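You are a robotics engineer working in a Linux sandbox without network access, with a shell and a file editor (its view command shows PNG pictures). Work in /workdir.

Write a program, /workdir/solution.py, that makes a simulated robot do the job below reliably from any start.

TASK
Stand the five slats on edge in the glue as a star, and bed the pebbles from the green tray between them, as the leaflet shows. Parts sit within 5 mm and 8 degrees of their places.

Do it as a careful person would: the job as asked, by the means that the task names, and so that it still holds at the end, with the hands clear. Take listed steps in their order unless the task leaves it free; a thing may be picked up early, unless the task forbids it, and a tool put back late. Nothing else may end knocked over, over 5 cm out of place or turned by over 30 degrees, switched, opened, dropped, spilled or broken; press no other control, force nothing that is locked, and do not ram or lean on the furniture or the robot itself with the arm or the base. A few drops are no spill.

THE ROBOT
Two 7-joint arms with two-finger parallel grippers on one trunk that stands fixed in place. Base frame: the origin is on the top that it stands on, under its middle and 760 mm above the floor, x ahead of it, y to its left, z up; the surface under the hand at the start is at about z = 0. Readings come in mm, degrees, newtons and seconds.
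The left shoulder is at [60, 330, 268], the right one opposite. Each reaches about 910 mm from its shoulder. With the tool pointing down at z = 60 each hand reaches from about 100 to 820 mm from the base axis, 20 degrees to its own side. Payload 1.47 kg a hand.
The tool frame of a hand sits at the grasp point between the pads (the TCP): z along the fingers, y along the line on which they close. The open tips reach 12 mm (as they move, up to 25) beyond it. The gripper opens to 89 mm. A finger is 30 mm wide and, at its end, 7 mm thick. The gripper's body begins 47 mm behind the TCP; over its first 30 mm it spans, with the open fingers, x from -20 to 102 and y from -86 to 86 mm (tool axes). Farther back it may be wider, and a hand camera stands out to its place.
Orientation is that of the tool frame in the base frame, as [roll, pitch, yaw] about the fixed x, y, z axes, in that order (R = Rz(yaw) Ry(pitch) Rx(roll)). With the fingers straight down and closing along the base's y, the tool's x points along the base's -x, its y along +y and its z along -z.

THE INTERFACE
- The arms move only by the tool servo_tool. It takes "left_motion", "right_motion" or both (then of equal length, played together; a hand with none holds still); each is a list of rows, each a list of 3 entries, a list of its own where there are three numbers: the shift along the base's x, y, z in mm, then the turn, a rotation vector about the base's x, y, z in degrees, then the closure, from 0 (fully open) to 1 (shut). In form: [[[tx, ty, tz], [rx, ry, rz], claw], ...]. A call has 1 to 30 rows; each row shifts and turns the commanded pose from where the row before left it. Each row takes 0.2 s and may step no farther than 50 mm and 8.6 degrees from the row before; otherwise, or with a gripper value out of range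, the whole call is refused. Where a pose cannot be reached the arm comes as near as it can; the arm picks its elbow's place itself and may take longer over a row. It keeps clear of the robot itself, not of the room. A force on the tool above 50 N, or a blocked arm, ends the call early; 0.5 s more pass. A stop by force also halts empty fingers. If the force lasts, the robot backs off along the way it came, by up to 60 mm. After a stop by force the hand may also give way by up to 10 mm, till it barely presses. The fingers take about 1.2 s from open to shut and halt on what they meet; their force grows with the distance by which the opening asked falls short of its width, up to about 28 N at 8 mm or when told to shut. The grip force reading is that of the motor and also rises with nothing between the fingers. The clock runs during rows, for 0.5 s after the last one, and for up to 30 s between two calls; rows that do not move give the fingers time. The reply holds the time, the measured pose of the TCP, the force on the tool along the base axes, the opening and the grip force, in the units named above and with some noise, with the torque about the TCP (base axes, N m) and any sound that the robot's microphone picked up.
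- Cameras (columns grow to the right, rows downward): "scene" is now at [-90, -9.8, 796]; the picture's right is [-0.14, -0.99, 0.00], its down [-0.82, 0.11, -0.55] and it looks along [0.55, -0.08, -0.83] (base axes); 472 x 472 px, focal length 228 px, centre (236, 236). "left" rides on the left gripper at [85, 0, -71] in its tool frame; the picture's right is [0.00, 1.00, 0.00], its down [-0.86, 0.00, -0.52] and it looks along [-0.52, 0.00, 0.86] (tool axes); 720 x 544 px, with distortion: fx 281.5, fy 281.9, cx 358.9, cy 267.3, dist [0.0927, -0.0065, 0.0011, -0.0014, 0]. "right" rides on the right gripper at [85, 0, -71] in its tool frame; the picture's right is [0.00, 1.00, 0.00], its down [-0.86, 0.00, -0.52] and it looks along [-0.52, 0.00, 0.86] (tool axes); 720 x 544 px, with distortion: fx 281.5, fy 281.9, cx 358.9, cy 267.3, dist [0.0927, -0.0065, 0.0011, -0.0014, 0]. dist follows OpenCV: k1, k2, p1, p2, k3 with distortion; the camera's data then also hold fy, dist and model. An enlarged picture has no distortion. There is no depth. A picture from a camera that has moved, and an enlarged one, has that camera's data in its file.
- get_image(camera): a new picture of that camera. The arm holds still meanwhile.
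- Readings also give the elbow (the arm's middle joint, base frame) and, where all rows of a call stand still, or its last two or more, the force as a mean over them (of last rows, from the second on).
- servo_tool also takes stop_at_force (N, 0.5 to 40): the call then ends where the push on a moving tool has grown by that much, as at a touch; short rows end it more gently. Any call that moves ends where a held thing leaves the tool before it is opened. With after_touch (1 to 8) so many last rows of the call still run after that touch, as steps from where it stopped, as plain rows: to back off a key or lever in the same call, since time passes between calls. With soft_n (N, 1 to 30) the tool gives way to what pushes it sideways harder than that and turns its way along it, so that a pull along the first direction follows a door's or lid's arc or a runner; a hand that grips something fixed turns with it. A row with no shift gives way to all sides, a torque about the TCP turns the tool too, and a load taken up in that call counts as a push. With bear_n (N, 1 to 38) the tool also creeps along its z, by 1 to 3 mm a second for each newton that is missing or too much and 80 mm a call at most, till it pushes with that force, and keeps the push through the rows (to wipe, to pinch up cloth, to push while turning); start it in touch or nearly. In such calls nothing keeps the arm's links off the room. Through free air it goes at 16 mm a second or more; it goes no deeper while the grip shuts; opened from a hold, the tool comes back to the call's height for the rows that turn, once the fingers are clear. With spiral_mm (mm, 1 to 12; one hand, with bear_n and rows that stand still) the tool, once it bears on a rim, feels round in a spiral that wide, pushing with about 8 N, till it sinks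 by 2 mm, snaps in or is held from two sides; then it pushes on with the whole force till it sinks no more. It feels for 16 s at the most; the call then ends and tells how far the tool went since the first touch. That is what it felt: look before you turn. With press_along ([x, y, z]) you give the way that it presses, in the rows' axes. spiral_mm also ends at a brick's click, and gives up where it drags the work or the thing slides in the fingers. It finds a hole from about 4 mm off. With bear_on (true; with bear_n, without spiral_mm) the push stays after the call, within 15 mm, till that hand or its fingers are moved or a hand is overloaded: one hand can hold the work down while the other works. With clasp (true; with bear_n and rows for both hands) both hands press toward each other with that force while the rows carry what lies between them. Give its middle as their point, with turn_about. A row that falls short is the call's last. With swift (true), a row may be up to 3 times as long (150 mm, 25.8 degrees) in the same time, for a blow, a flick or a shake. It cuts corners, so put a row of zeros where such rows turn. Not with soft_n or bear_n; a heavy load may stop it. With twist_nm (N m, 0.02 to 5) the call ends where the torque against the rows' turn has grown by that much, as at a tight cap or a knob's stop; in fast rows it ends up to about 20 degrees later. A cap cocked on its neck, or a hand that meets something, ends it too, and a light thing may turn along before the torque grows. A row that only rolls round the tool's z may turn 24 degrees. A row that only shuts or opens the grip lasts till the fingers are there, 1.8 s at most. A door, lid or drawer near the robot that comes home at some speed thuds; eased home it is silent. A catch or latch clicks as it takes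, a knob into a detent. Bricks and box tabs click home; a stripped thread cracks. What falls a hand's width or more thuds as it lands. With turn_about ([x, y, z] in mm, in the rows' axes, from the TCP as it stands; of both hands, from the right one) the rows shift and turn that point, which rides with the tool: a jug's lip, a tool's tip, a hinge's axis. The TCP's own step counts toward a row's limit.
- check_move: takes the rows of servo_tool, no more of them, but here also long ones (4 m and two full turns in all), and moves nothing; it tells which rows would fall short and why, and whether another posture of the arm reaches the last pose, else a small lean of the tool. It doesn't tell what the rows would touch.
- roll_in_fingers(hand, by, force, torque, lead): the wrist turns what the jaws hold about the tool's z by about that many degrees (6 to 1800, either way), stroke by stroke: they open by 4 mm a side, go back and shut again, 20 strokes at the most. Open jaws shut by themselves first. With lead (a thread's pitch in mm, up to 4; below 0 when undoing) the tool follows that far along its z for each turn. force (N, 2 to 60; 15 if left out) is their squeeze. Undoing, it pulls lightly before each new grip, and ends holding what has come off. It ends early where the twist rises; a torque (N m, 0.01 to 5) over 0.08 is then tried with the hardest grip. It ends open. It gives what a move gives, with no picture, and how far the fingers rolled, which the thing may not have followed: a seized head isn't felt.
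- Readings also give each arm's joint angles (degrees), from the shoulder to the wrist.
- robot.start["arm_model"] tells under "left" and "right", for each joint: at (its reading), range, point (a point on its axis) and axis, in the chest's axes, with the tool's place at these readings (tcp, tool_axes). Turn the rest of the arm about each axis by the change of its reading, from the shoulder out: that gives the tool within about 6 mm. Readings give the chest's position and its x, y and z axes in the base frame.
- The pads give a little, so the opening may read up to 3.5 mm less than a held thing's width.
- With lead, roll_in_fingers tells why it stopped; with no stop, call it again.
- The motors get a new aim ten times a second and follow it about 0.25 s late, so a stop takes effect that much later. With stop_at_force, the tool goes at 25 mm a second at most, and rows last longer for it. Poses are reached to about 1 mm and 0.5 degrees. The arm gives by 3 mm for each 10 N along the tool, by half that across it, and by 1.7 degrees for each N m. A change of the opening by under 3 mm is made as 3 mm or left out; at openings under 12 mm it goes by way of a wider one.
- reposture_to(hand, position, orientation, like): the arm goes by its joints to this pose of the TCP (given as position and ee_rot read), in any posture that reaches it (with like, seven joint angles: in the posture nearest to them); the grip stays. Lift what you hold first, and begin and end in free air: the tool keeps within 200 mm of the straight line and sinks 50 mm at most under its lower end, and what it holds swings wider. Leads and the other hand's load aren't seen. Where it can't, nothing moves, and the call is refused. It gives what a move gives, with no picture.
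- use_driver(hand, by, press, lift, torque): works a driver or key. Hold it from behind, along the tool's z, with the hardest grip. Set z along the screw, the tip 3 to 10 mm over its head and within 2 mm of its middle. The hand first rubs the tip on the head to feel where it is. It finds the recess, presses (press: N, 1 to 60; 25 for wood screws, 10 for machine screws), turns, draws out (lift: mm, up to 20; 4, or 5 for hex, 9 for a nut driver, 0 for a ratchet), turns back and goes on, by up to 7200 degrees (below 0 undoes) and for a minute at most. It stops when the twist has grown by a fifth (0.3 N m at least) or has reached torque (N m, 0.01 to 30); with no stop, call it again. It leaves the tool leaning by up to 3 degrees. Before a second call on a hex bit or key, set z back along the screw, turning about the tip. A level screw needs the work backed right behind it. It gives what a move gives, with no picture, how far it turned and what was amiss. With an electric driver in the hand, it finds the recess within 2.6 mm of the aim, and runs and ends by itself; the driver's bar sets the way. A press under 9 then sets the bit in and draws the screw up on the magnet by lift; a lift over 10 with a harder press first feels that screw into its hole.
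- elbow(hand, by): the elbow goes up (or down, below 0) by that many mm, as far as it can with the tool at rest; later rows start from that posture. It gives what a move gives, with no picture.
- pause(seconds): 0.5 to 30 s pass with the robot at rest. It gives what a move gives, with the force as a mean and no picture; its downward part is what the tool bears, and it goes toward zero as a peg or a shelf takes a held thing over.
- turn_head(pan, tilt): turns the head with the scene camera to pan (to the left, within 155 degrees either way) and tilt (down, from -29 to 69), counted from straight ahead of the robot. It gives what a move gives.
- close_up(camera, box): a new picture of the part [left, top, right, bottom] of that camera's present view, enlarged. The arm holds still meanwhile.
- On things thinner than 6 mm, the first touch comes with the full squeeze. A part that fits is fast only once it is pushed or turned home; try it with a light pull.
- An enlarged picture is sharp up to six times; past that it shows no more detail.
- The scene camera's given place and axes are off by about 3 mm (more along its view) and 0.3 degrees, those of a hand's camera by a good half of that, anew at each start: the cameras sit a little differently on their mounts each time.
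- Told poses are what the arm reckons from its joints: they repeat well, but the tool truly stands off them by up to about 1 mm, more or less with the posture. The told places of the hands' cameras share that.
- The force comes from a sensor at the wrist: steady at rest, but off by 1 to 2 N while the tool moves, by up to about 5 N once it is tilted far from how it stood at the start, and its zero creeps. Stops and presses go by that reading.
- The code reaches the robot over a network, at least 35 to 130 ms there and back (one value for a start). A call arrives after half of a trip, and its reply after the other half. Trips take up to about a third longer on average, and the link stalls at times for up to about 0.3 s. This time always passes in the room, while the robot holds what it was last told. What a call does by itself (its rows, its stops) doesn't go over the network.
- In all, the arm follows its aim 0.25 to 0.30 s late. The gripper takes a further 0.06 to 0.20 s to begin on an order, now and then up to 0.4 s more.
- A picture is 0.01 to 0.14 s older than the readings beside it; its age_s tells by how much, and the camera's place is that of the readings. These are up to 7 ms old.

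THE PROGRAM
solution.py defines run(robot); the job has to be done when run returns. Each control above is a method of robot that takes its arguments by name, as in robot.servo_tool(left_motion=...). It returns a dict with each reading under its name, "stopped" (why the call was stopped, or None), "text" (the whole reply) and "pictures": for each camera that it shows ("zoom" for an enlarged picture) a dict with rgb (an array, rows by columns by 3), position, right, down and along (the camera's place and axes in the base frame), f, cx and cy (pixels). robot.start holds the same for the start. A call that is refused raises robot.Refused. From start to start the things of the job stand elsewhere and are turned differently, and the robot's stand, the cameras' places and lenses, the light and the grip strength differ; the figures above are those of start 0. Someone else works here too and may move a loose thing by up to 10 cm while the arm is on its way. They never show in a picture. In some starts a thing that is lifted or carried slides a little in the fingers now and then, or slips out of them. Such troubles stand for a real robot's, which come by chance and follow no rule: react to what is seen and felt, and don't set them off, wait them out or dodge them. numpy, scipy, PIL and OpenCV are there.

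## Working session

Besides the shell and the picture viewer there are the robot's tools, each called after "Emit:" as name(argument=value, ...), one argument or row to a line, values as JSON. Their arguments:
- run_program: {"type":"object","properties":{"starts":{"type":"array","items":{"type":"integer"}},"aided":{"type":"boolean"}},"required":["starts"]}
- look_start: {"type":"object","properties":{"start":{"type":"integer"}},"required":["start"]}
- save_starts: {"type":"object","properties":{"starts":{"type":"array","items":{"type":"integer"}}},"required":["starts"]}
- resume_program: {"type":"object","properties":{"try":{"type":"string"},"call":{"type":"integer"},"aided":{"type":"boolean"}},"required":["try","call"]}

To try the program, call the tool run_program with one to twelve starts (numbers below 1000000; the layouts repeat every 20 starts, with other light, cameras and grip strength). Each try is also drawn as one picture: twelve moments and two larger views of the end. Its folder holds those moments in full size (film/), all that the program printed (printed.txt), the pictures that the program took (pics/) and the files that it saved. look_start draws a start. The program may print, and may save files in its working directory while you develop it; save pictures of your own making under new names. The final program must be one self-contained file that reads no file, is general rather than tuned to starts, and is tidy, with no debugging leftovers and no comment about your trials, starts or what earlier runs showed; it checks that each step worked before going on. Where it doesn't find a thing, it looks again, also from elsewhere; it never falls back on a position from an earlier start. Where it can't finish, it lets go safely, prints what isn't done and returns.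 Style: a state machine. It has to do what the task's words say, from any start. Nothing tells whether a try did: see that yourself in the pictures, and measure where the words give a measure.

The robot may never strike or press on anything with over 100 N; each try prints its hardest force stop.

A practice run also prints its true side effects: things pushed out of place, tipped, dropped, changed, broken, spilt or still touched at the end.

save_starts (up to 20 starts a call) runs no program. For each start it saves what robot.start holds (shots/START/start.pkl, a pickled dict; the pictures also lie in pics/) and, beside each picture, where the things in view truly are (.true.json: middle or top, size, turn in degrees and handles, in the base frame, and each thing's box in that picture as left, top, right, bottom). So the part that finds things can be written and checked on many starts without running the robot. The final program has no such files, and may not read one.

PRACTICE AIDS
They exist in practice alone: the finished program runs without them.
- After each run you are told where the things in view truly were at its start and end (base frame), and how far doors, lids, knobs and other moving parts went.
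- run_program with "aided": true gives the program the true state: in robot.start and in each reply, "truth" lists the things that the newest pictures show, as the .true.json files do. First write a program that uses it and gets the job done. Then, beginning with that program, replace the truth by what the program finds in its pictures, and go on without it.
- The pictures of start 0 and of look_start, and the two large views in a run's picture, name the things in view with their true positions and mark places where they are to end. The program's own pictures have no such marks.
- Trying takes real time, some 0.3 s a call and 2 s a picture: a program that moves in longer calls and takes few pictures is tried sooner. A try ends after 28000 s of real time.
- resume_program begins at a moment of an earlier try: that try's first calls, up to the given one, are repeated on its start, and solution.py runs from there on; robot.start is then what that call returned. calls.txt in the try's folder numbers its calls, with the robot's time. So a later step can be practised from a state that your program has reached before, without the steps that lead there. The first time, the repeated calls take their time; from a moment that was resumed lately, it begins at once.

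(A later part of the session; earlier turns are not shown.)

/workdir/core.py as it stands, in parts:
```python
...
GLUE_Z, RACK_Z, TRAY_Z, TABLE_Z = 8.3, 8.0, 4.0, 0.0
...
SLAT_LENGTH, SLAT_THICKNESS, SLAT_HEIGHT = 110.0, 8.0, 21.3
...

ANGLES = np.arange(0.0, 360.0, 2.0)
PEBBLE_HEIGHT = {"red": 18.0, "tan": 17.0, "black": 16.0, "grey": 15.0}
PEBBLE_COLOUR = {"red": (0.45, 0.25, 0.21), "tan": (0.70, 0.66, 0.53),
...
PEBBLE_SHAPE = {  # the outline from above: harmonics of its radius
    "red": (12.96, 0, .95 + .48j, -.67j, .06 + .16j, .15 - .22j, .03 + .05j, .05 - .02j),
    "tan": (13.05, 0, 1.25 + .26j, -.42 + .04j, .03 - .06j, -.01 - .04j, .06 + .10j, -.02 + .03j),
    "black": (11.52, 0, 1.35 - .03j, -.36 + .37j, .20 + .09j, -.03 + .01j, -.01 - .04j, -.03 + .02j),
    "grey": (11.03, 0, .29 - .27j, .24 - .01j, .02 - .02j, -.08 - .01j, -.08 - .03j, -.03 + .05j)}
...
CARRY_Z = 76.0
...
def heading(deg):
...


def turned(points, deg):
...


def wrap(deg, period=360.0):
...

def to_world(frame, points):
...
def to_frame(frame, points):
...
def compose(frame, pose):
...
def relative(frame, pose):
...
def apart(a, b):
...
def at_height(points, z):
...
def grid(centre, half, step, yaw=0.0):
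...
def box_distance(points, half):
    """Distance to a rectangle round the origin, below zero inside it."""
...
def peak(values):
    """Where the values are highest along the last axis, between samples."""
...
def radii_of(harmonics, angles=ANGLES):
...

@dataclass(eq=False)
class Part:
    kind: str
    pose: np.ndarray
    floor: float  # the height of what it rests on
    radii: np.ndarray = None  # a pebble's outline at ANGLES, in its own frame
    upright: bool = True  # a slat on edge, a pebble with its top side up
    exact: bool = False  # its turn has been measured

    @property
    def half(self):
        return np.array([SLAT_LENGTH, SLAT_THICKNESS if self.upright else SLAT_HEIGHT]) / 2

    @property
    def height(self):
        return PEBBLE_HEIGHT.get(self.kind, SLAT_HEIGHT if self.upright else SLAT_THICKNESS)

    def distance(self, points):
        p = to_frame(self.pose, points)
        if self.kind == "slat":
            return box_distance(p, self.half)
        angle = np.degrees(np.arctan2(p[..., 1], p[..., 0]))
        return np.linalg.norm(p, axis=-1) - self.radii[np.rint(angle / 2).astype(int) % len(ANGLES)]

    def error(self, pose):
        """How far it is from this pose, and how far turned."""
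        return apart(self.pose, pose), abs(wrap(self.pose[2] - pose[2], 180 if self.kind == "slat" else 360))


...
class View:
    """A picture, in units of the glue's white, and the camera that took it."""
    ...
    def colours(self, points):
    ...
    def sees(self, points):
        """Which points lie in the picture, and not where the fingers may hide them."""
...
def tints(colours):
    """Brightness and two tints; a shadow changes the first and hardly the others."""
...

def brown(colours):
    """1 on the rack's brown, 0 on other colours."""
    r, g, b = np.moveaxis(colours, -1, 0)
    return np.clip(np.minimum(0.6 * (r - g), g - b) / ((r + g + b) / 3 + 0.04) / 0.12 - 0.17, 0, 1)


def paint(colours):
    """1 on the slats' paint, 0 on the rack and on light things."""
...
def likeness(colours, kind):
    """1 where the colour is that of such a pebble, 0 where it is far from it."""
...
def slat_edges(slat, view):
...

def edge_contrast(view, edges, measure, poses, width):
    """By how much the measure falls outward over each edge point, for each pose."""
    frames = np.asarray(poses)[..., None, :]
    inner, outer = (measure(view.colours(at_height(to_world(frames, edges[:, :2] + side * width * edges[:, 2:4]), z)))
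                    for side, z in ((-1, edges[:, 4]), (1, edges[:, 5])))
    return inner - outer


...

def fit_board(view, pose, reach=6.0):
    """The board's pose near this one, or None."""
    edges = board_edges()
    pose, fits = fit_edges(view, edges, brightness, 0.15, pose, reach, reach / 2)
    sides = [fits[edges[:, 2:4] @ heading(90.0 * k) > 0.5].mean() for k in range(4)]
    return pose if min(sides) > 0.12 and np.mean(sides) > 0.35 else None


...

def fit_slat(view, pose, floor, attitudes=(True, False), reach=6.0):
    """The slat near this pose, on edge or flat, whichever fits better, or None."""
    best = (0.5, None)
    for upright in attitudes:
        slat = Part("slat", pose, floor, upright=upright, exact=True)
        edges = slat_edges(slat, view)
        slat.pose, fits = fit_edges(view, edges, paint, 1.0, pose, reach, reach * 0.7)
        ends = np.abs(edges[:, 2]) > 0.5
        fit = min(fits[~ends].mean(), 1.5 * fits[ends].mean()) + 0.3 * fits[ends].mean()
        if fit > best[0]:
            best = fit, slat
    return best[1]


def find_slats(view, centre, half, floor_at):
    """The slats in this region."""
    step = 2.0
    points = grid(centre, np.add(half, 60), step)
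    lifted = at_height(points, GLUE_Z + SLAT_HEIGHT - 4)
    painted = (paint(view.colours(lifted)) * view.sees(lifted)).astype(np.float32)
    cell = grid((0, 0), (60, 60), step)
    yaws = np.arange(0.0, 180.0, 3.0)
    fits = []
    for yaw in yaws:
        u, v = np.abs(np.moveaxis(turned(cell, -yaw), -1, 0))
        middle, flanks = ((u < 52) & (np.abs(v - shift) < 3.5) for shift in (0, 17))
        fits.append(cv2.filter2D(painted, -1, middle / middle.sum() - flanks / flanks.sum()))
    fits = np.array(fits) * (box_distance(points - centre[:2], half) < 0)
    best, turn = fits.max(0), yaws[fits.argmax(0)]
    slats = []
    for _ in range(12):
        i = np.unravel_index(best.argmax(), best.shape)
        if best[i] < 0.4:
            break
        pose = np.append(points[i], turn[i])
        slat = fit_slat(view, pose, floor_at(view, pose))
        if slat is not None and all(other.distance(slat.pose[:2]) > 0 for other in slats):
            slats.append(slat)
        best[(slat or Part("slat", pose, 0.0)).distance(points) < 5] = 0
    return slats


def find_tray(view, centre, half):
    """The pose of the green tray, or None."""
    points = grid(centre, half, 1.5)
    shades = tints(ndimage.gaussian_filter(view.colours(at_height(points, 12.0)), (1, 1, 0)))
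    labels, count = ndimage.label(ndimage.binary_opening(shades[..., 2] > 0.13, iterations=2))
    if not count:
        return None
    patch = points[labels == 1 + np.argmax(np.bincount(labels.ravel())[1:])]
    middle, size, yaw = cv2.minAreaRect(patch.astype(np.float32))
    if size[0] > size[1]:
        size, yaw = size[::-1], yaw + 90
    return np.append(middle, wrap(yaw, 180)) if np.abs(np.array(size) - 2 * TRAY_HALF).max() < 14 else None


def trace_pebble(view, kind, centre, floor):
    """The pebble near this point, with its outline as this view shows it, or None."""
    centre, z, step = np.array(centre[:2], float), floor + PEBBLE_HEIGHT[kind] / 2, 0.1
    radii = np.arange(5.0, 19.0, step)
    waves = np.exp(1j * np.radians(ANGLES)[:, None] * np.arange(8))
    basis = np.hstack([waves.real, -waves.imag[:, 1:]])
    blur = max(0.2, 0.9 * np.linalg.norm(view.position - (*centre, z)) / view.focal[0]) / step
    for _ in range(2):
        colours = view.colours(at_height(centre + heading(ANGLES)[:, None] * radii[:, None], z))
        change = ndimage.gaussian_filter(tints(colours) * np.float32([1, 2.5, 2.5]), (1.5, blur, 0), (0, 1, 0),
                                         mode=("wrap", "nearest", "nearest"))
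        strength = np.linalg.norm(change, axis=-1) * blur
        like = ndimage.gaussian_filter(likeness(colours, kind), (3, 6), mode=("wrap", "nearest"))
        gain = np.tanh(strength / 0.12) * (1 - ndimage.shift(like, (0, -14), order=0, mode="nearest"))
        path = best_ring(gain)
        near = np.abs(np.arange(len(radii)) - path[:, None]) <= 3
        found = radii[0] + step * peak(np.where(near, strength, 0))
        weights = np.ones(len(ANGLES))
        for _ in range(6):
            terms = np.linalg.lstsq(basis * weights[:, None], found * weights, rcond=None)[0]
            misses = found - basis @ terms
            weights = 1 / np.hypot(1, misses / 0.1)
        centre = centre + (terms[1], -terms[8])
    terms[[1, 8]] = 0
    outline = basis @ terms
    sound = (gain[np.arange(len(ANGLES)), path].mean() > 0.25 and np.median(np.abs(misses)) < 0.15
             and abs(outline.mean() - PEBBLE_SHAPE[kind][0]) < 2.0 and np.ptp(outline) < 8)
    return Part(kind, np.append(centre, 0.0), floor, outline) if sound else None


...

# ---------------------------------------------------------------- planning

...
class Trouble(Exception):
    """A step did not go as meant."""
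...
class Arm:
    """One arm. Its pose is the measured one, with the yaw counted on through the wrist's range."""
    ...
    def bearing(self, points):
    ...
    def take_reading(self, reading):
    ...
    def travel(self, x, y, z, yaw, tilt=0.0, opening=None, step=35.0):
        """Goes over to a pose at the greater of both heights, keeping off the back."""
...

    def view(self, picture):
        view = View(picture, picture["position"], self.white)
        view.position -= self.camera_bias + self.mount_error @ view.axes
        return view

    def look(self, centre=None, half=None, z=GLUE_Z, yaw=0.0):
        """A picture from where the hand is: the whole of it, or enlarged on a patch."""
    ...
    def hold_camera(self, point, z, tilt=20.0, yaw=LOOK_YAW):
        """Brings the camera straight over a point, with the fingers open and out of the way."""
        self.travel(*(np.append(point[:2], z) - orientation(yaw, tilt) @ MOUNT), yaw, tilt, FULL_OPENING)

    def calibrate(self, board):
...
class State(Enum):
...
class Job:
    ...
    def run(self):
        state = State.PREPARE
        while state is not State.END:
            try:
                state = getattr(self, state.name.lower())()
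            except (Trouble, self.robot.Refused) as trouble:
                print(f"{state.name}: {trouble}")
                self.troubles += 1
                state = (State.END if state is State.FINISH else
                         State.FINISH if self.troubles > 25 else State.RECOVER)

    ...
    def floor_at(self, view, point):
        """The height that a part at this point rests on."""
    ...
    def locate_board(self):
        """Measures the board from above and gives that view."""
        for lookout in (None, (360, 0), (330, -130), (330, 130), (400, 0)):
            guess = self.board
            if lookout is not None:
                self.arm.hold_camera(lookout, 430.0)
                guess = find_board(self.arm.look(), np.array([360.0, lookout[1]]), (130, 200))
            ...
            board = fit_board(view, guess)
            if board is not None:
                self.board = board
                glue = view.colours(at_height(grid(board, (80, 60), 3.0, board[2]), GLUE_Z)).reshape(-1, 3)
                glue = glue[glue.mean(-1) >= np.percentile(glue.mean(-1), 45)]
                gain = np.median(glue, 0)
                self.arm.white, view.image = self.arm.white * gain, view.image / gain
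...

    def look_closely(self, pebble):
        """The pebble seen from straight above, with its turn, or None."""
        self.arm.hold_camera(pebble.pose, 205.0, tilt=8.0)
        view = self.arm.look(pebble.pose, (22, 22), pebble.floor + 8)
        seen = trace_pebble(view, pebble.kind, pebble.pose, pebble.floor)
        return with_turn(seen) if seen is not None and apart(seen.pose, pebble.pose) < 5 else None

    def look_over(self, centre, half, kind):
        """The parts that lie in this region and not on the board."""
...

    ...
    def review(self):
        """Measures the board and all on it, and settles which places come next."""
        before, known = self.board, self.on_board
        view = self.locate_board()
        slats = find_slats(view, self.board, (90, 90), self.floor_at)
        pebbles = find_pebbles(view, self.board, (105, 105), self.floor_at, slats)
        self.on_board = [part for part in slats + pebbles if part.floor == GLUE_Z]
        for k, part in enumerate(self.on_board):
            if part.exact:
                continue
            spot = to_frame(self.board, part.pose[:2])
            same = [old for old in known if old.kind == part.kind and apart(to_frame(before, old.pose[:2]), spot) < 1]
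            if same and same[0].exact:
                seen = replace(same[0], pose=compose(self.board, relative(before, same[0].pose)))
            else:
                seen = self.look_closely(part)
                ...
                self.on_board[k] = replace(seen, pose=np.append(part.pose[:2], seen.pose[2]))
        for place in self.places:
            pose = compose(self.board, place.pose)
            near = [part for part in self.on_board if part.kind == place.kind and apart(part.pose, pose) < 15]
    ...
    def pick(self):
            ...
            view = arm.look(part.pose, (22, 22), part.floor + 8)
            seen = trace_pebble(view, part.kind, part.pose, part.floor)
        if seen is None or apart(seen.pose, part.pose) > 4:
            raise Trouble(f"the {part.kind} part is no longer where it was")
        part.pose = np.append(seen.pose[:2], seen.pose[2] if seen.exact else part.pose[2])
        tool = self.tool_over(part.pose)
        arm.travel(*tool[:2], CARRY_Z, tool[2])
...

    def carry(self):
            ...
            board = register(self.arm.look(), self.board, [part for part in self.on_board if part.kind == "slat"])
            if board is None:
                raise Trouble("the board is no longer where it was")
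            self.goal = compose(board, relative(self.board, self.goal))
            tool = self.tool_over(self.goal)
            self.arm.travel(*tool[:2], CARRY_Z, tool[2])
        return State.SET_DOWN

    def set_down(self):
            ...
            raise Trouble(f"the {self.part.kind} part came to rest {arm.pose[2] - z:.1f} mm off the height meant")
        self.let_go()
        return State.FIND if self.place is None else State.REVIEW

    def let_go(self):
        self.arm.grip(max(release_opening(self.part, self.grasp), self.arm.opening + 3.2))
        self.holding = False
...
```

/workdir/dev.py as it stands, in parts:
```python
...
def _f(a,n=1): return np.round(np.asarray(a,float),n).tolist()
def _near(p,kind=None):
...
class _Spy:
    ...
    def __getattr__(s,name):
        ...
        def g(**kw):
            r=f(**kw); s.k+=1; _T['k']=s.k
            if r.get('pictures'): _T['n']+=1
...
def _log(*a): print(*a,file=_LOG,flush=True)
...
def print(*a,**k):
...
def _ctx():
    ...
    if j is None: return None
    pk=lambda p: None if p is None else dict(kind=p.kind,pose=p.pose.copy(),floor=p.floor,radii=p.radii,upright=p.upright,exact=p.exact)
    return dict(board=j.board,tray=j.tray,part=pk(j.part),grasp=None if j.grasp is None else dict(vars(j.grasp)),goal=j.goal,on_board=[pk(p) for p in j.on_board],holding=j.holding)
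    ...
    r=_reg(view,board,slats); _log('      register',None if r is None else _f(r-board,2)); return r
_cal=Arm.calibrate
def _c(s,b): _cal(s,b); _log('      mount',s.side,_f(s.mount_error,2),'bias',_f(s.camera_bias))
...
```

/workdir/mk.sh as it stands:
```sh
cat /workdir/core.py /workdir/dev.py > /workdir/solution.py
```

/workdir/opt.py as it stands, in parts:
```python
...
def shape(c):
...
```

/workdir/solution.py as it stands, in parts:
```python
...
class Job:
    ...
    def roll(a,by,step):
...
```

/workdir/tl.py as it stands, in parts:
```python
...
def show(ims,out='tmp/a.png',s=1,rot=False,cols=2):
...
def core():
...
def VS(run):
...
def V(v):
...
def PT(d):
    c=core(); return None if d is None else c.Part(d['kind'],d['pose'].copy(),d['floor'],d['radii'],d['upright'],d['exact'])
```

```bash
cd /workdir; cat >> tl.py <<'EOF'
def ortho(view,centre,half,z,step=0.25,yaw=0):
    c=core(); pts=c.grid(centre,half,step,yaw)[::-1,::-1]
    im=np.clip(view.colours(c.at_height(pts,z))*200,0,255).astype(np.uint8)
    def px(p): 
        q=c.turned(np.asarray(p)[...,:2]-np.asarray(centre)[:2],-yaw)
        return np.stack([im.shape[1]//2-q[...,1]/step,im.shape[0]//2-q[...,0]/step],-1)
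    return np.ascontiguousarray(im),px
def outline(part):
    c=core()
    if part.kind=='slat': return c.to_world(part.pose,np.array([(1,1),(1,-1),(-1,-1),(-1,1)])*part.half)
    return c.to_world(part.pose,c.heading(c.ANGLES)*part.radii[:,None])
def draw(im,px,pts,col=(0,255,0)):
    cv2.polylines(im,[np.rint(px(pts)*16).astype(np.int32)],True,col,1,cv2.LINE_AA,4)
EOF
cat > t3.py <<'EOF'
from tl import *
import core as c, time
vs=VS('011')
v=[v for v in vs if v['name']=='444_zoom'][0]
view=V(v); b=c.fit_board(view,v['ctx']['board'])
im,px=ortho(view,b,(110,95),29.6,0.3)
m=np.clip((np.log(im.min(-1)/200+0.06)+2.5)*100,0,255).astype(np.uint8)
m=np.dstack([m]*3)
for k,pose in enumerate([p for kind,ps in c.LEAFLET if kind=='slat' for p in ps]):
    pose=np.array(pose)+np.append(np.sign(pose[:2])*c.SLAT_EASE,0)
    draw(m,px,outline(c.Part('slat',c.compose(b,pose),c.GLUE_Z)))
show([im,m])
EOF
python3 t3.py
```

```text
(no output)
```

View /workdir/tmp/a.png

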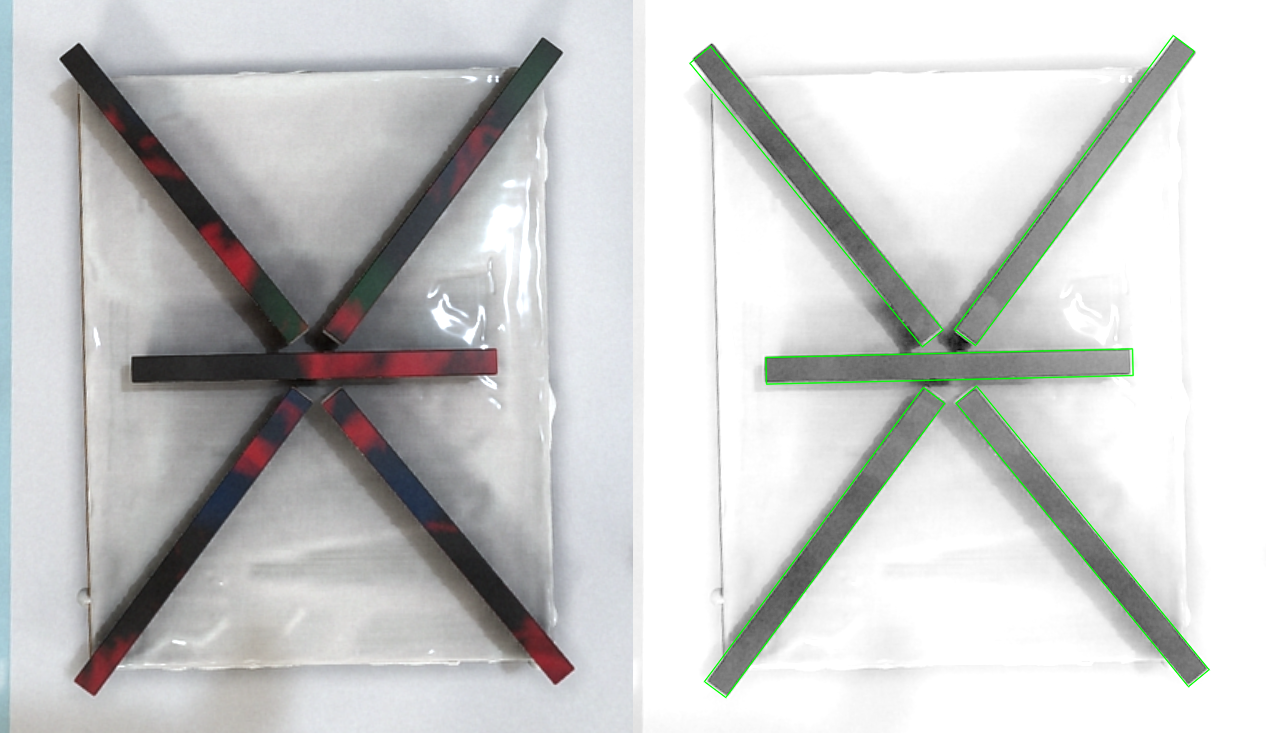

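```bash
cd /workdir; python3 - <<'EOF'
s=open('core.py').read()
old=s[s.index("def edge_contrast(view"):s.index("def fit_board(view")]
new='''def edge_contrast(view, edges, measure, pose, offsets, width):
    """By how much the measure falls outward over each edge point, were it moved out by these offsets."""
    inner, outer = (measure(view.colours(at_height(to_world(
        pose, edges[:, None, :2] + (offsets + side * width)[:, None] * edges[:, None, 2:4]), z[:, None])))
        for side, z in ((-1, edges[:, 4]), (1, edges[:, 5])))
    return inner - outer


def fit_edges(view, edges, measure, full, pose, reach, turn):
    """The pose near this one at which the edges fit best, and how well each point does."""
    cube = np.stack(np.meshgrid(*[np.linspace(-1, 1, 15)] * 3, indexing="ij"), -1).reshape(-1, 3)
    levers = np.vstack([edges[:, 2:4].T, np.radians(edges[:, 0] * edges[:, 3] - edges[:, 1] * edges[:, 2])])
    for span in (reach, reach, 0.8):
        moves = cube * (span, span, turn * span / reach)
        steps = np.rint(moves @ levers / 0.1).astype(int)
        offsets = np.arange(steps.min(), steps.max() + 1) * 0.1
        table = np.tanh(edge_contrast(view, edges, measure, pose, offsets, max(0.5, span / 6)) / full)
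        fits = table[np.arange(len(edges)), steps - steps.min()].mean(-1)
        pose = compose(pose, moves[fits >= fits.max() - 0.003].mean(0))
    return pose, np.tanh(edge_contrast(view, edges, measure, pose, np.zeros(1), 1.0)[:, 0] / full)


'''
s=s.replace(old,new)
s=s.replace('''def brown(colours):''','''def darkness(colours):
    """High on the slats' paint, of whatever colour."""
    return -np.sqrt(np.maximum(colours.min(-1), 0))


def brown(colours):''')
open('core.py','w').write(s)
EOF
cat > t2.py <<'EOF'
from tl import *
import core as c, time
vs=VS('011')
ov=[v for v in vs if v['state']=='review' and v['pose'][2]>200]
for v in ov[5::22]:
    view=V(v); t=time.time(); b=c.fit_board(view,v['ctx']['board']); t=time.time()-t
    out=[]
    for k,pose in enumerate([p for kind,ps in c.LEAFLET if kind=='slat' for p in ps]):
        pose=np.array(pose)+np.append(np.sign(pose[:2])*c.SLAT_EASE,0)
        for up in (True,False):
            s=c.Part('slat',c.compose(b,pose+(2,-2,2)),c.GLUE_Z,upright=up)
            e=c.slat_edges(s,view)
            p,f=c.fit_edges(view,e,c.darkness,0.25,s.pose,6,4)
            sides=[f[e[:,2:4]@c.heading(90.*k)>.5].mean() for k in range(4)]
            if up: out.append(f"{np.round(c.relative(b,p)-pose,1)} {np.round(sides,2)}")
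            else: out[-1]+=f" flat {np.round(sides,2)}"
    print(v['name'],v['side'],b.round(1),t); print('\n'.join(out))
EOF
python3 t2.py
```

```text
142_zoom left [357.9 -46.8   1.2] 0.08283638954162598
[0.3 1.  0.1] [0.89 0.37 0.87 0.52] flat [0.13 0.43 0.46 0.  ]
[ 1.1  0.5 -0.3] [0.97 0.56 0.25 0.83] flat [ 0.43  0.64 -0.01  0.12]
[-0.  -0.   0.3] [0.2  0.45 0.91 0.88] flat [0.07 0.02 0.12 0.79]
[-3.8  3.2 -0.2] [0.   0.19 0.53 0.75] flat [ 0.39  0.63 -0.06  0.07]
[-0.1  0.4  0.5] [0.21 0.63 0.95 0.79] flat [-0.09  0.64  0.37  0.08]
364_zoom left [357.9 -46.9   1.2] 0.05027413368225098
[0.4 0.9 0.1] [0.91 0.4  0.88 0.55] flat [ 0.11  0.43  0.43 -0.01]
[ 1.2  0.5 -0.3] [0.96 0.58 0.27 0.85] flat [ 0.43  0.68 -0.04  0.14]
[ 0.1 -0.1  0.4] [0.2  0.44 0.92 0.89] flat [-0.16 -0.01  0.39  0.9 ]
[-2.   1.8 -0.2] [-0.02  0.24  0.18  0.79] flat [ 0.38  0.64 -0.09  0.08]
[-0.   0.3  0.5] [0.18 0.65 0.95 0.81] flat [-0.12  0.67  0.38  0.09]
486_zoom right [357.6 -45.5   1.3] 0.06672525405883789
[0.3 0.6 0.3] [0.93 0.42 0.92 0.54] flat [0.17 0.47 0.53 0.06]
[ 1.1 -0.1 -0.4] [0.98 0.58 0.22 0.88] flat [ 0.46  0.67 -0.01  0.13]
[ 0.2 -0.5  0.4] [0.11 0.39 0.97 0.92] flat [0.03 0.05 0.1  0.84]
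[ 1.  -1.1 -0.3] [0.02 0.08 0.07 0.82] flat [0.43 0.02 0.02 0.82]
[0.1 0.2 0.2] [0.16 0.67 0.98 0.84] flat [-0.1   0.68  0.41  0.08]
589_zoom right [357.7 -45.8   1.3] 0.06339573860168457
[ 0.3  0.7 -0.3] [0.93 0.41 0.9  0.53] flat [0.14 0.47 0.51 0.05]
[ 1.2  0.1 -0.4] [0.99 0.58 0.24 0.88] flat [ 0.46  0.66 -0.01  0.14]
[ 0.1 -0.7  0.3] [0.07 0.33 0.97 0.91] flat [ 0.16 -0.02  0.28  0.83]
[-4.3  3.1 -0.2] [-0.02 -0.    0.56  0.78] flat [ 0.43  0.02 -0.04  0.83]
[0.  0.2 0.4] [0.17 0.68 0.98 0.85] flat [-0.14  0.7   0.43  0.08]
695_zoom right [357.7 -45.5   1.2] 0.03931570053100586
[0.2 0.7 0. ] [0.92 0.39 0.89 0.53] flat [0.1  0.48 0.55 0.01]
[ 0.9  0.1 -0.6] [0.99 0.59 0.31 0.89] flat [0.46 0.68 0.02 0.13]
[ 0.1 -0.6  0.4] [0.07 0.36 0.97 0.92] flat [ 0.17 -0.01  0.07  0.84]
[-3.9  2.9 -0.2] [-0.01  0.06  0.59  0.8 ] flat [ 0.43  0.03 -0.04  0.83]
[0.1 0.2 0.5] [0.15 0.68 0.98 0.85] flat [-0.15  0.7   0.42  0.06]
```

```bash
cd /workdir; cat > t3.py <<'EOF'
from tl import *
import core as c, time
np.set_printoptions(linewidth=200,precision=2,suppress=True)
vs=VS('011')
v=[v for v in vs if v['name']=='486_zoom'][0]
view=V(v); b=c.fit_board(view,v['ctx']['board'])
pose=np.array([51.9,-38.7,-38])
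s=c.Part('slat',c.compose(b,pose),c.GLUE_Z); e=c.slat_edges(s,view)
o=np.arange(-3,3.1,0.5)
for i in (3,15,30,44):
    print(e[i]); 
    pts=c.at_height(c.to_world(s.pose,e[i,:2]+o[:,None]*e[i,2:4]),29.6)
    print(view.colours(pts).min(-1))
print(c.edge_contrast(view,e,c.darkness,s.pose,np.zeros(1),1.0)[:,0])
EOF
python3 t3.py
```

```text
[55.   0.   1.   0.  29.6 29.6]
[0.31 0.31 0.31 0.32 0.32 0.32 0.48 1.13 1.1  1.11 1.13 1.14 1.15]
[ 7.66  4.    0.    1.   29.6  29.6 ]
[0.39 0.38 0.38 0.37 0.29 0.22 0.36 0.38 0.43 0.47 0.6  0.75 0.8 ]
[-55.    0.   -1.    0.   29.6   8.3]
[0.29 0.29 0.3  0.3  0.25 0.3  0.54 0.15 0.04 0.05 0.06 0.06 0.07]
[ 2.55 -4.   -0.   -1.   29.6  29.6 ]
[0.38 0.4  0.41 0.4  0.4  0.4  0.33 0.77 0.88 0.85 0.85 0.87 0.9 ]
[ 0.52  0.5   0.5   0.48  0.47  0.49  0.51  0.57  0.49  0.1   0.12  0.12  0.16  0.09  0.1   0.12  0.05  0.04  0.07  0.07  0.06  0.07  0.1   0.03  0.01 -0.06 -0.05 -0.17 -0.24 -0.19 -0.26 -0.21 -0.21
 -0.1   0.11  0.15  0.2   0.25  0.3   0.33  0.35  0.3   0.33  0.35  0.3   0.3   0.32  0.32  0.33  0.39  0.38  0.38  0.47  0.52]
```

```bash
cd /workdir; python3 - <<'EOF'
s=open('core.py').read()
s=s.replace("    return inner - outer\n","    return np.maximum(inner - outer, 0)\n")
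open('core.py','w').write(s)
EOF
sed -i 's/c.darkness,0.25/c.darkness,0.3/' t2.py; python3 t2.py
```

```text
142_zoom left [357.9 -46.8   1.2] 0.08908486366271973
[0.3 0.9 0.1] [0.83 0.36 0.8  0.49] flat [0.11 0.37 0.42 0.05]
[ 1.   0.3 -0.4] [0.94 0.53 0.24 0.76] flat [0.4  0.59 0.01 0.1 ]
[ 0.2 -0.2  0.3] [0.22 0.39 0.89 0.82] flat [0.08 0.03 0.11 0.75]
[ 0.2 -0.  -0.2] [0.89 0.21 0.   0.71] flat [0.36 0.55 0.   0.07]
[0.  0.4 0.6] [0.18 0.56 0.91 0.72] flat [0.02 0.57 0.35 0.07]
364_zoom left [358.  -46.9   1.2] 0.07876420021057129
[0.3 0.8 0.1] [0.85 0.39 0.82 0.51] flat [0.13 0.41 0.43 0.02]
[ 1.1  0.3 -0.4] [0.95 0.54 0.25 0.78] flat [0.4  0.62 0.01 0.12]
[ 0.2 -0.3  0.4] [0.22 0.39 0.91 0.83] flat [0.1  0.03 0.07 0.8 ]
[ 0.2 -0.  -0.2] [0.91 0.23 0.   0.73] flat [0.35 0.57 0.   0.08]
[-0.1  0.3  0.5] [0.15 0.58 0.92 0.74] flat [0.01 0.59 0.36 0.08]
486_zoom right [357.6 -45.4   1.3] 0.07953190803527832
[ 0.3  0.6 -0.1] [0.89 0.41 0.86 0.5 ] flat [0.09 0.4  0.47 0.07]
[ 1.1 -0.2 -0.4] [0.96 0.57 0.25 0.83] flat [0.45 0.62 0.02 0.11]
[ 0.2 -0.6  0.2] [0.23 0.35 0.94 0.87] flat [0.12 0.06 0.22 0.79]
[-0.  -0.4 -0.3] [0.93 0.12 0.   0.74] flat [0.42 0.04 0.06 0.75]
[0.1 0.2 0.2] [0.17 0.6  0.95 0.78] flat [0.04 0.62 0.41 0.09]
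589_zoom right [357.6 -45.8   1.2] 0.07860732078552246
[ 0.3  0.7 -0.1] [0.87 0.4  0.84 0.49] flat [0.08 0.38 0.45 0.07]
[ 1.  -0.  -0.2] [0.97 0.57 0.26 0.82] flat [0.45 0.62 0.02 0.12]
[ 0.1 -0.7  0.1] [0.26 0.33 0.94 0.87] flat [0.09 0.06 0.15 0.8 ]
[ 0.  -0.3 -0.2] [0.93 0.1  0.   0.74] flat [0.41 0.03 0.02 0.76]
[0.  0.2 0.5] [0.14 0.61 0.96 0.78] flat [0.02 0.63 0.42 0.08]
695_zoom right [357.7 -45.4   1.2] 0.07800722122192383
[0.2 0.6 0. ] [0.87 0.39 0.83 0.51] flat [0.1  0.41 0.44 0.07]
[ 0.8 -0.  -0.3] [0.97 0.57 0.29 0.83] flat [0.45 0.64 0.03 0.1 ]
[ 0.  -0.6  0.3] [0.23 0.35 0.94 0.87] flat [0.19 0.06 0.21 0.79]
[-0.1 -0.2 -0.2] [0.93 0.12 0.   0.75] flat [0.41 0.04 0.01 0.76]
[0.  0.1 0.4] [0.13 0.61 0.96 0.79] flat [0.02 0.62 0.41 0.07]
```

```bash
cd /workdir; python3 - <<'EOF'
s=open('core.py').read()

# ---- Part: outline from the model
s=s.replace('''    radii: np.ndarray = None  # a pebble's outline at ANGLES, in its own frame
''','')
s=s.replace('''    def distance(self, points):
        p = to_frame(self.pose, points)''','''    @property
    def radii(self):
        """A pebble's outline at ANGLES, in its own frame."""
        return OUTLINES[self.kind][0 if self.upright else 1, 0]

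    def distance(self, points):
        p = to_frame(self.pose, points)''')
s=s.replace('''@dataclass(eq=False)
class Part:''','''OUTLINES = {kind: np.array([radii_of(shape, side * (ANGLES - ANGLES[:, None])) for side in (1, -1)])
            for kind, shape in PEBBLE_SHAPE.items()}  # by the side that is up, the turn and the angle


@dataclass(eq=False)
class Part:''')

old=s[s.index("def fit_slat(view"):s.index("def find_tray(view")]
new='''def fit_slat(view, pose, floor, attitudes=(True, False), reach=6.0):
    """The slat near this pose, on edge or flat, whichever fits better, or None."""
    best = (1.4, None)
    for upright in attitudes:
        slat = Part("slat", pose, floor, upright=upright, exact=True)
        edges = slat_edges(slat, view)
        measure, full = (paint, 1.0) if floor == RACK_Z else (darkness, 0.3)
        slat.pose, fits = fit_edges(view, edges, measure, full, pose, reach, reach * 0.7)
        ends, faces = np.sort(side_fits(edges, fits).reshape(2, 2).T)
        if ends[1] > 0.3 and faces[1] > 0.35 and ends.sum() + faces.sum() > best[0]:
            best = ends.sum() + faces.sum(), slat
    return best[1]


def find_slats(view, centre, half, floor_at, expected=()):
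    """The slats in this region."""
    slats = [fit_slat(view, slat.pose, slat.floor) for slat in expected]
    slats = [slat for slat in slats if slat is not None]
    points = grid(centre, np.add(half, 60), 2.0)
    lifted = at_height(points, GLUE_Z + SLAT_HEIGHT - 4)
    painted = (paint(view.colours(lifted)) * view.sees(lifted)).astype(np.float32)
    for slat in slats:
        painted[slat.distance(points) < 3] = 0
    cell = grid((0, 0), (60, 60), 2.0)
    yaws = np.arange(0.0, 180.0, 3.0)
    fits = []
    for yaw in yaws:
        u, v = np.abs(np.moveaxis(turned(cell, -yaw), -1, 0))
        middle, flanks = ((u < 52) & (np.abs(v - shift) < 3.5) for shift in (0, 17))
        fits.append(cv2.filter2D(painted, -1, middle / middle.sum() - flanks / flanks.sum()))
    fits = np.array(fits) * (box_distance(points - centre[:2], half) < 0)
    best, turn = fits.max(0), yaws[fits.argmax(0)]
    for _ in range(12):
        i = np.unravel_index(best.argmax(), best.shape)
        if best[i] < 0.4:
            break
        pose = np.append(points[i], turn[i])
        slat = fit_slat(view, pose, floor_at(view, pose))
        if slat is not None and all(other.distance(slat.pose[:2]) > 0 for other in slats):
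            slats.append(slat)
        best[(slat or Part("slat", pose, 0.0)).distance(points) < 5] = 0
    return slats


'''
s=s.replace(old,new)
s=s.replace('''def fit_board(view, pose, reach=6.0):''','''def side_fits(edges, fits):
    return np.array([fits[edges[:, 2:4] @ heading(90.0 * k) > 0.5].mean() for k in range(4)])


def fit_board(view, pose, reach=6.0):''')
s=s.replace('''    sides = [fits[edges[:, 2:4] @ heading(90.0 * k) > 0.5].mean() for k in range(4)]
''','''    sides = side_fits(edges, fits)
''')

old=s[s.index("def trace_pebble(view"):s.index("# ---------------------------------------------------------------- planning")]
new='''def rim_strength(view, centre, z, blur):
    """How sharply the colour changes outward from a centre, at ANGLES and RADII, and the colours."""
    colours = view.colours(at_height(centre + heading(ANGLES)[:, None] * RADII[:, None], z))
    sigma = max(blur, 0.9 * np.linalg.norm(view.position - (*centre, z)) / view.focal[0]) / RADIUS_STEP
    change = ndimage.gaussian_filter(tints(colours) * np.float32([1, 2.5, 2.5]), (1.5, sigma, 0), (0, 1, 0),
                                     mode=("wrap", "nearest", "nearest"))
    return np.linalg.norm(change, axis=-1) * sigma, colours


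def fit_pebble(view, kind, centre, floor):
    """The pebble whose outline fits best near this point, or None. Its turn is true from straight above."""
    centre, z = np.array(centre[:2], float), floor + PEBBLE_HEIGHT[kind] / 2
    rays, each = heading(ANGLES), np.arange(len(ANGLES))
    swell = (PEBBLE_HEIGHT[kind] / 2 * rays @ (centre - view.position[:2]) / (view.position[2] - z)) ** 2
    outlines = np.sqrt(OUTLINES[kind] ** 2 + swell)
    for reach, stride, blur in ((4.0, 6, 0.5), (1.2, 3, 0.25), (0.3, 2, 0.12)):
        strength, colours = rim_strength(view, centre, z, blur)
        gain = np.tanh(strength / 0.1)
        shifts = grid((0, 0), (reach, reach), reach / 6).reshape(-1, 2)
        radii = outlines[:, ::stride, None, ::3] + shifts @ rays[::3].T
        fits = gain[each[::3], np.rint((radii - RADII[0]) / RADIUS_STEP).astype(int).clip(0, len(RADII) - 1)].mean(-1)
        side, turn, shift = np.unravel_index(fits.argmax(), fits.shape)
        centre = centre + shifts[shift]
    strength, colours = rim_strength(view, centre, z, 0.1)
    outline = outlines[side, turn * stride]
    found = RADII[0] + RADIUS_STEP * peak(np.where(np.abs(RADII - outline[:, None]) < 0.35, strength, 0))
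    gain = np.tanh(strength[each, np.rint((found - RADII[0]) / RADIUS_STEP).astype(int)] / 0.1)
    slope = (np.roll(outline, 1) - np.roll(outline, -1)) / (2 * ANGLES[1])
    basis, weights = np.column_stack([rays, slope, np.ones(len(rays))]), gain
    for _ in range(6):
        terms = np.linalg.lstsq(basis * weights[:, None], (found - outline) * weights, rcond=None)[0]
        misses = found - outline - basis @ terms
        weights = gain / np.hypot(1, misses / 0.06)
    like = likeness(np.median(colours[:, RADII < outline.min() - 1].reshape(-1, 3), 0), kind)
    pebble = Part(kind, np.append(centre + terms[:2], wrap(ANGLES[turn * stride] + terms[2])), floor, side == 0)
    pebble.info = (round(float(gain.mean()), 2), round(float(np.percentile(gain, 20)), 2), round(float(np.median(np.abs(misses))), 3), round(float(terms[3]), 2), round(float(like), 2), np.round(fits.max((1, 2)), 2).tolist())
    return pebble if gain.mean() > 0.4 and like > 0.05 else None


def find_pebbles(view, centre, half, floor_at, expected=(), slats=()):
    """The pebbles in this region."""
    pebbles = [fit_pebble(view, pebble.kind, pebble.pose, pebble.floor) for pebble in expected]
    pebbles = [pebble for pebble in pebbles if pebble is not None]
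    points = grid(centre, np.add(half, 18), 1.0)
    lifted = at_height(points, 14.0)
    colours = ndimage.gaussian_filter(view.colours(lifted), (1, 1, 0))
    usable = view.sees(lifted) & (box_distance(points - centre[:2], half) < 0)
    for part in [*slats, *pebbles]:
        usable &= part.distance(points) > 4
    radius = np.linalg.norm(grid((0, 0), (18, 18), 1.0), axis=-1)
    kinds, fits = list(PEBBLE_SHAPE), []
    for kind in kinds:
        size = PEBBLE_SHAPE[kind][0]
        disc, ring = radius < size - 2, np.abs(radius - size - 4) < 1.5
        fits.append(usable * cv2.filter2D(likeness(colours, kind), -1, disc / disc.sum() - ring / ring.sum()))
    best, which = np.max(fits, 0), np.argmax(fits, 0)
    for _ in range(30):
        i = np.unravel_index(best.argmax(), best.shape)
        if best[i] < 0.35:
            break
        pebble = fit_pebble(view, kinds[which[i]], points[i], floor_at(view, points[i]))
        if pebble is not None and all(other.distance(pebble.pose[:2]) > 4 for other in [*slats, *pebbles]):
            pebbles.append(pebble)
        best[np.linalg.norm(points - points[i], axis=-1) < 14] = 0
    return pebbles


'''
s=s.replace(old,new)
s=s.replace('''ANGLES = np.arange(0.0, 360.0, 2.0)
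''','''ANGLES, RADIUS_STEP = np.arange(0.0, 360.0, 2.0), 0.05
RADII = np.arange(4.0, 20.0, RADIUS_STEP)
''')
open('core.py','w').write(s)
EOF
sed -i "s/c.Part(d\['kind'\],d\['pose'\].copy(),d\['floor'\],d\['radii'\],d\['upright'\],d\['exact'\])/c.Part(d['kind'],d['pose'].copy(),d['floor'],d['upright'],d['exact'])/" tl.py
cat > t4.py <<'EOF'
from tl import *
import core as c, time
np.set_printoptions(linewidth=200,precision=1,suppress=True)
vs=VS('011')
for v in vs:
    if v['side']=='right' and v['n']>255 and (abs(v['pose'][2]-123)<3 or v['state']=='pick'):
        view=V(v)
        # centre of the picture
        ax=view.axes[2]; p=view.position+ax*(14-view.position[2])/ax[2]
        ray=view.axes.T@np.append((np.array(view.image.shape[1::-1])/2-view.centre)/view.focal,1); p=view.position+ray*(14-view.position[2])/ray[2]
        T=min(v['truth'],key=lambda t:c.apart(t['centre'],p))
        floor=c.GLUE_Z if p[1]>-130 else c.TRAY_Z
        col=np.median(view.colours(c.at_height(c.grid(p,(6,6),1),18)).reshape(-1,3),0)
        kind=max(c.PEBBLE_SHAPE,key=lambda k:c.likeness(col,k))
        t=time.time(); f=c.fit_pebble(view,kind,p,floor); t=time.time()-t
        print(v['name'],v['state'],kind,T['centre'],T['yaw'],None if f is None else (f.pose,f.upright,f.info),round(t,2))
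EOF
python3 t4.py
```

```text
720_zoom find red [504.0, -254.0, 13.0] -5.0 (array([ 503.7, -253.5,   -5.7]), np.True_, (1.0, 1.0, 0.028, 0.01, 0.25, [1.0, 0.6899999976158142])) 0.53
722_zoom pick red [504.0, -254.0, 13.0] -5.0 (array([ 503.1, -253.2,   -2.2]), np.True_, (0.99, 1.0, 0.127, -0.07, 0.52, [0.8799999952316284, 0.7799999713897705])) 0.22
743_zoom review grey [357.0, -45.0, 19.0] 1.0 (array([379.2, -37.7,  68.1]), np.False_, (0.42, 0.09, 0.185, -0.06, 0.48, [0.38999998569488525, 0.38999998569488525])) 0.28
745_zoom review grey [356.0, -43.0, 4.0] -89.0 (array([ 369.9,  -21.4, -111.8]), np.True_, (0.45, 0.09, 0.185, -0.08, 0.71, [0.4000000059604645, 0.38999998569488525])) 0.2
749_zoom find red [504.0, -254.0, 13.0] -6.0 (array([ 503.5, -253.4,   -6.2]), np.True_, (1.0, 1.0, 0.032, 0.02, 0.32, [1.0, 0.6800000071525574])) 0.22
752_zoom pick red [504.0, -254.0, 13.0] -6.0 (array([ 503.2, -253.4,    0.7]), np.True_, (0.96, 0.99, 0.128, -0.01, 0.51, [0.8600000143051147, 0.7900000214576721])) 0.21
770_zoom review red [315.0, -49.0, 17.0] 2.0 (array([314.6, -48.6,   1.9]), np.True_, (1.0, 1.0, 0.041, -0.01, 0.61, [1.0, 0.6399999856948853])) 0.22
774_zoom find red [450.0, -403.0, 13.0] 4.0 (array([ 449.4, -402.5,    4. ]), np.True_, (1.0, 1.0, 0.038, 0.0, 0.44, [1.0, 0.6800000071525574])) 0.21
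776_zoom pick red [450.0, -403.0, 13.0] 4.0 (array([ 448.8, -401.7,  167.2]), np.False_, (0.97, 1.0, 0.185, 0.01, 0.14, [0.7699999809265137, 0.8999999761581421])) 0.21
800_zoom find red [449.0, -403.0, 13.0] 4.0 (array([ 448.5, -402.3,    4.1]), np.True_, (1.0, 1.0, 0.042, 0.01, 0.23, [1.0, 0.6800000071525574])) 0.21
802_zoom pick red [449.0, -403.0, 13.0] 4.0 (array([ 447.8, -401.5,  167.1]), np.False_, (0.97, 1.0, 0.182, 0.02, 0.2, [0.7799999713897705, 0.9200000166893005])) 0.22
825_zoom find red [448.0, -404.0, 13.0] 5.0 (array([ 447.5, -403.6,    4.3]), np.True_, (1.0, 1.0, 0.039, 0.01, 0.59, [1.0, 0.6800000071525574])) 0.22
827_zoom pick red [448.0, -404.0, 13.0] 5.0 (array([ 446.8, -403. ,  167.8]), np.False_, (0.97, 1.0, 0.162, 0.05, 0.22, [0.7699999809265137, 0.8999999761581421])) 0.54
849_zoom review grey [358.0, -43.0, 19.0] 1.0 (array([371.7, -69.3, 120.3]), np.False_, (0.45, 0.08, 0.162, -0.04, 0.41, [0.38999998569488525, 0.4099999964237213])) 0.21
853_zoom find red [447.0, -405.0, 13.0] 6.0 (array([ 446.9, -404.4,    5.6]), np.True_, (1.0, 1.0, 0.036, -0.0, 0.71, [1.0, 0.6700000166893005])) 0.21
855_zoom pick red [447.0, -405.0, 13.0] 6.0 (array([ 446.3, -403.7,  169.4]), np.False_, (0.96, 0.99, 0.191, 0.06, 0.26, [0.75, 0.8700000047683716])) 0.21
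871_zoom find red [450.0, -362.0, 13.0] 47.0 (array([ 449.5, -362.3,   47.2]), np.True_, (1.0, 1.0, 0.049, 0.02, 0.68, [1.0, 0.6800000071525574])) 0.22
873_zoom pick red [450.0, -362.0, 13.0] 47.0 (array([ 449.2, -362.4,   50. ]), np.True_, (0.99, 1.0, 0.106, -0.06, 0.46, [0.9200000166893005, 0.800000011920929])) 0.21
893_zoom review red [401.0, -43.0, 17.0] 1.0 (array([400.6, -42.8,   1.2]), np.True_, (1.0, 1.0, 0.039, 0.01, 0.7, [0.9900000095367432, 0.6600000262260437])) 0.23
895_zoom review grey [401.0, -43.0, 17.0] 1.0 (array([381.1, -44.8, -64.1]), np.False_, (0.56, 0.17, 0.176, -0.14, 0.18, [0.46000000834465027, 0.4699999988079071])) 0.22
899_zoom find tan [396.0, -201.0, 12.0] 4.0 (array([ 396.5, -201.1,    4.3]), np.True_, (0.98, 0.96, 0.043, 0.04, 0.73, [0.9800000190734863, 0.7799999713897705])) 0.23
901_zoom pick tan [396.0, -201.0, 12.0] 4.0 (array([ 396.8, -202.1,    7.1]), np.True_, (0.87, 0.75, 0.134, -0.02, 0.91, [0.7599999904632568, 0.7099999785423279])) 0.23
920_zoom review tan [433.0, -22.0, 17.0] -108.0 (array([ 431.9,  -22.7, -108.9]), np.True_, (0.86, 0.72, 0.038, -0.06, 0.88, [0.8600000143051147, 0.6600000262260437])) 0.24
922_zoom pick tan [433.0, -22.0, 17.0] -108.0 (array([ 430.7,  -22.2, -108.7]), np.True_, (0.74, 0.21, 0.085, -0.01, 0.94, [0.5899999737739563, 0.550000011920929])) 0.24
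941_zoom review tan [433.0, -23.0, 17.0] -123.0 (array([ 432.2,  -23.2, -123. ]), np.True_, (0.86, 0.72, 0.041, -0.05, 0.5, [0.8600000143051147, 0.6700000166893005])) 0.26
945_zoom find tan [395.0, -302.0, 12.0] -10.0 (array([ 395.5, -302.4,  -10.9]), np.True_, (0.98, 0.97, 0.037, 0.01, 0.9, [0.9800000190734863, 0.7900000214576721])) 0.25
947_zoom pick tan [395.0, -302.0, 12.0] -10.0 (array([ 394.4, -302.8,  136.1]), np.False_, (0.7, 0.18, 0.192, 0.24, 0.64, [0.550000011920929, 0.5799999833106995])) 0.28
966_zoom review grey [401.0, -43.0, 17.0] 2.0 (array([380.9, -44.9, -63.9]), np.False_, (0.56, 0.16, 0.199, -0.13, 0.09, [0.46000000834465027, 0.4699999988079071])) 0.26
970_zoom find tan [395.0, -303.0, 12.0] -11.0 (array([ 394.9, -303.3,  -10.9]), np.True_, (0.98, 0.96, 0.035, 0.01, 0.87, [0.9800000190734863, 0.7900000214576721])) 0.27
972_zoom pick tan [395.0, -303.0, 12.0] -11.0 (array([ 394.3, -303.7,  140.8]), np.False_, (0.66, 0.21, 0.088, 0.16, 0.69, [0.550000011920929, 0.5699999928474426])) 0.26
992_zoom review grey [358.0, -43.0, 19.0] 1.0 (array([371.2, -70.7, 119.2]), np.False_, (0.45, 0.08, 0.213, -0.13, 0.24, [0.38999998569488525, 0.4099999964237213])) 0.27
996_zoom find tan [395.0, -302.0, 12.0] -11.0 (array([ 395.2, -302.8,  -11.3]), np.True_, (0.98, 0.96, 0.034, 0.02, 0.85, [0.9800000190734863, 0.7900000214576721])) 0.26
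998_zoom pick tan [395.0, -302.0, 12.0] -11.0 (array([ 394.2, -302.7,  133.1]), np.False_, (0.68, 0.2, 0.176, 0.21, 0.86, [0.5600000023841858, 0.5899999737739563])) 0.27
1019_zoom find tan [395.0, -301.0, 12.0] -12.0 (array([ 395.6, -302. ,  -12.1]), np.True_, (0.98, 0.96, 0.035, 0.01, 0.9, [0.9800000190734863, 0.7900000214576721])) 0.26
1021_zoom pick tan [395.0, -301.0, 12.0] -12.0 (array([ 394.6, -302.2,  132.7]), np.False_, (0.68, 0.18, 0.168, 0.21, 0.76, [0.550000011920929, 0.5799999833106995])) 0.28
1043_zoom find tan [395.0, -300.0, 12.0] -12.0 (array([ 395.2, -301. ,  -12.4]), np.True_, (0.98, 0.96, 0.035, 0.02, 0.96, [0.9800000190734863, 0.800000011920929])) 0.27
1045_zoom pick tan [395.0, -300.0, 12.0] -12.0 (array([ 394.2, -301.1,  132.3]), np.False_, (0.69, 0.17, 0.167, 0.23, 0.64, [0.550000011920929, 0.5899999737739563])) 0.27
1066_zoom find tan [395.0, -300.0, 12.0] -12.0 (array([ 395.6, -300.9,  -12.4]), np.True_, (0.97, 0.96, 0.034, 0.0, 0.99, [0.9800000190734863, 0.7900000214576721])) 0.25
1068_zoom pick tan [395.0, -300.0, 12.0] -12.0 (array([ 394.3, -301.1,  132.1]), np.False_, (0.69, 0.18, 0.177, 0.2, 0.93, [0.5600000023841858, 0.5899999737739563])) 0.26
1089_zoom find tan [395.0, -301.0, 12.0] -12.0 (array([ 395.6, -301.8,  -12.9]), np.True_, (0.98, 0.96, 0.033, 0.02, 0.95, [0.9800000190734863, 0.800000011920929])) 0.25
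1091_zoom pick tan [395.0, -301.0, 12.0] -12.0 (array([ 394.4, -301.8,  132.4]), np.False_, (0.68, 0.17, 0.169, 0.22, 0.59, [0.550000011920929, 0.5799999833106995])) 0.27
```

```bash
cd /workdir; python3 - <<'EOF'
s=open('core.py').read()

old=s[s.index("    def look_closely(self, pebble):"):s.index("    def look_over(self")]
new='''    def look_closely(self, pebble):
        """The pebble seen from straight above, with its turn, or None."""
        self.arm.hold_camera(pebble.pose, 205.0, tilt=8.0)
        view = self.arm.look(pebble.pose, (22, 22), pebble.floor + 8)
        seen = fit_pebble(view, pebble.kind, pebble.pose, pebble.floor)
        return replace(seen, exact=True) if seen is not None and apart(seen.pose, pebble.pose) < 5 else None

'''
s=s.replace(old,new)

old=s[s.index("        before, known = self.board, self.on_board"):s.index("        for place in self.places:\n            pose = compose")]
new='''        view = self.locate_board()
        known = self.on_board
        slats = find_slats(view, self.board, (90, 90), self.floor_at, [part for part in known if part.kind == "slat"])
        pebbles = find_pebbles(view, self.board, (105, 105), self.floor_at,
                               [part for part in known if part.kind != "slat"], slats)
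        self.on_board = [slat for slat in slats if slat.floor == GLUE_Z]
        for pebble in pebbles:
            same = [old for old in known if old.exact and old.kind == pebble.kind and apart(old.pose, pebble.pose) < 1.5]
            seen = same[0] if same else self.look_closely(pebble) if pebble.floor == GLUE_Z else None
            if seen is not None:
                self.on_board.append(replace(seen, pose=np.append(pebble.pose[:2], seen.pose[2])))
'''
s=s.replace(old,new)

s=s.replace('''            if board is not None:
                self.board = board
''','''            if board is not None:
                for part in self.on_board:
                    part.pose = compose(board, relative(self.board, part.pose))
                self.board = board
''')
s=s.replace('''            seen = trace_pebble(view, part.kind, part.pose, part.floor)
        if seen is None or apart(seen.pose, part.pose) > 4:
            raise Trouble(f"the {part.kind} part is no longer where it was")
        part.pose = np.append(seen.pose[:2], seen.pose[2] if seen.exact else part.pose[2])
''','''            seen = fit_pebble(view, part.kind, part.pose, part.floor)
        if seen is None or apart(seen.pose, part.pose) > 3:
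            raise Trouble(f"the {part.kind} part is no longer where it was")
        if seen.exact:
            part.pose = seen.pose
''')
s=s.replace('''        self.let_go()
        return State.FIND if self.place is None else State.REVIEW''','''        self.let_go()
        if self.place is None:
            return State.FIND
        self.on_board.append(Part(self.part.kind, self.goal, GLUE_Z))
        return State.REVIEW''')
old=s[s.index("            if board is None:\n                raise Trouble(\"the board is no"):s.index("        return State.SET_DOWN")]
s=s.replace(old,"            self.arm.travel(*tool[:2], CARRY_Z, tool[2])\n")

s=s.replace('''        """Brings the camera straight over a point, with the fingers open and out of the way."""
''','''        """Brings the camera straight over a point, with the fingers open and out of the way."""
        self.keep_elbow_up()
''')
s=s.replace('''    def view(self, picture):
        view = View(''','''    def keep_elbow_up(self):
        elbow = np.array(self.reading[self.side + "_elbow"][:2]) - (60.0, 330.0 * self.sign)
        if abs(turned(elbow, -self.bearing(self.pose))[1]) > 70 and self.pose[2] > CARRY_Z - 15:
            self.take_reading(self.robot.elbow(hand=self.side, by=300))

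    def view(self, picture):
        view = View(''')
s=s.replace("self.troubles > 25","self.troubles > 8")
open('core.py','w').write(s)
d=open('dev.py').read()
d=d.replace("radii=p.radii,","")
d=d.replace("""_cal=Arm.calibrate""","""_fp=fit_pebble
def fit_pebble(view,kind,centre,floor):
    r=_fp(view,kind,centre,floor)
    if view.position[2]<230: _log('      pebble',kind,None if r is None else (_f(r.pose),bool(r.upright),r.info),_near(centre if r is None else r.pose,kind))
    return r
_cal=Arm.calibrate""")
d=d.replace("""            r=f(**kw); s.k+=1;""","""            if s.k>750: raise SystemExit('too many calls')
            r=f(**kw); s.k+=1;""")
open('dev.py','w').write(d)
EOF
sh mk.sh; python3 -c "import solution"; rm -f log.txt
```

```text
(no output)
```

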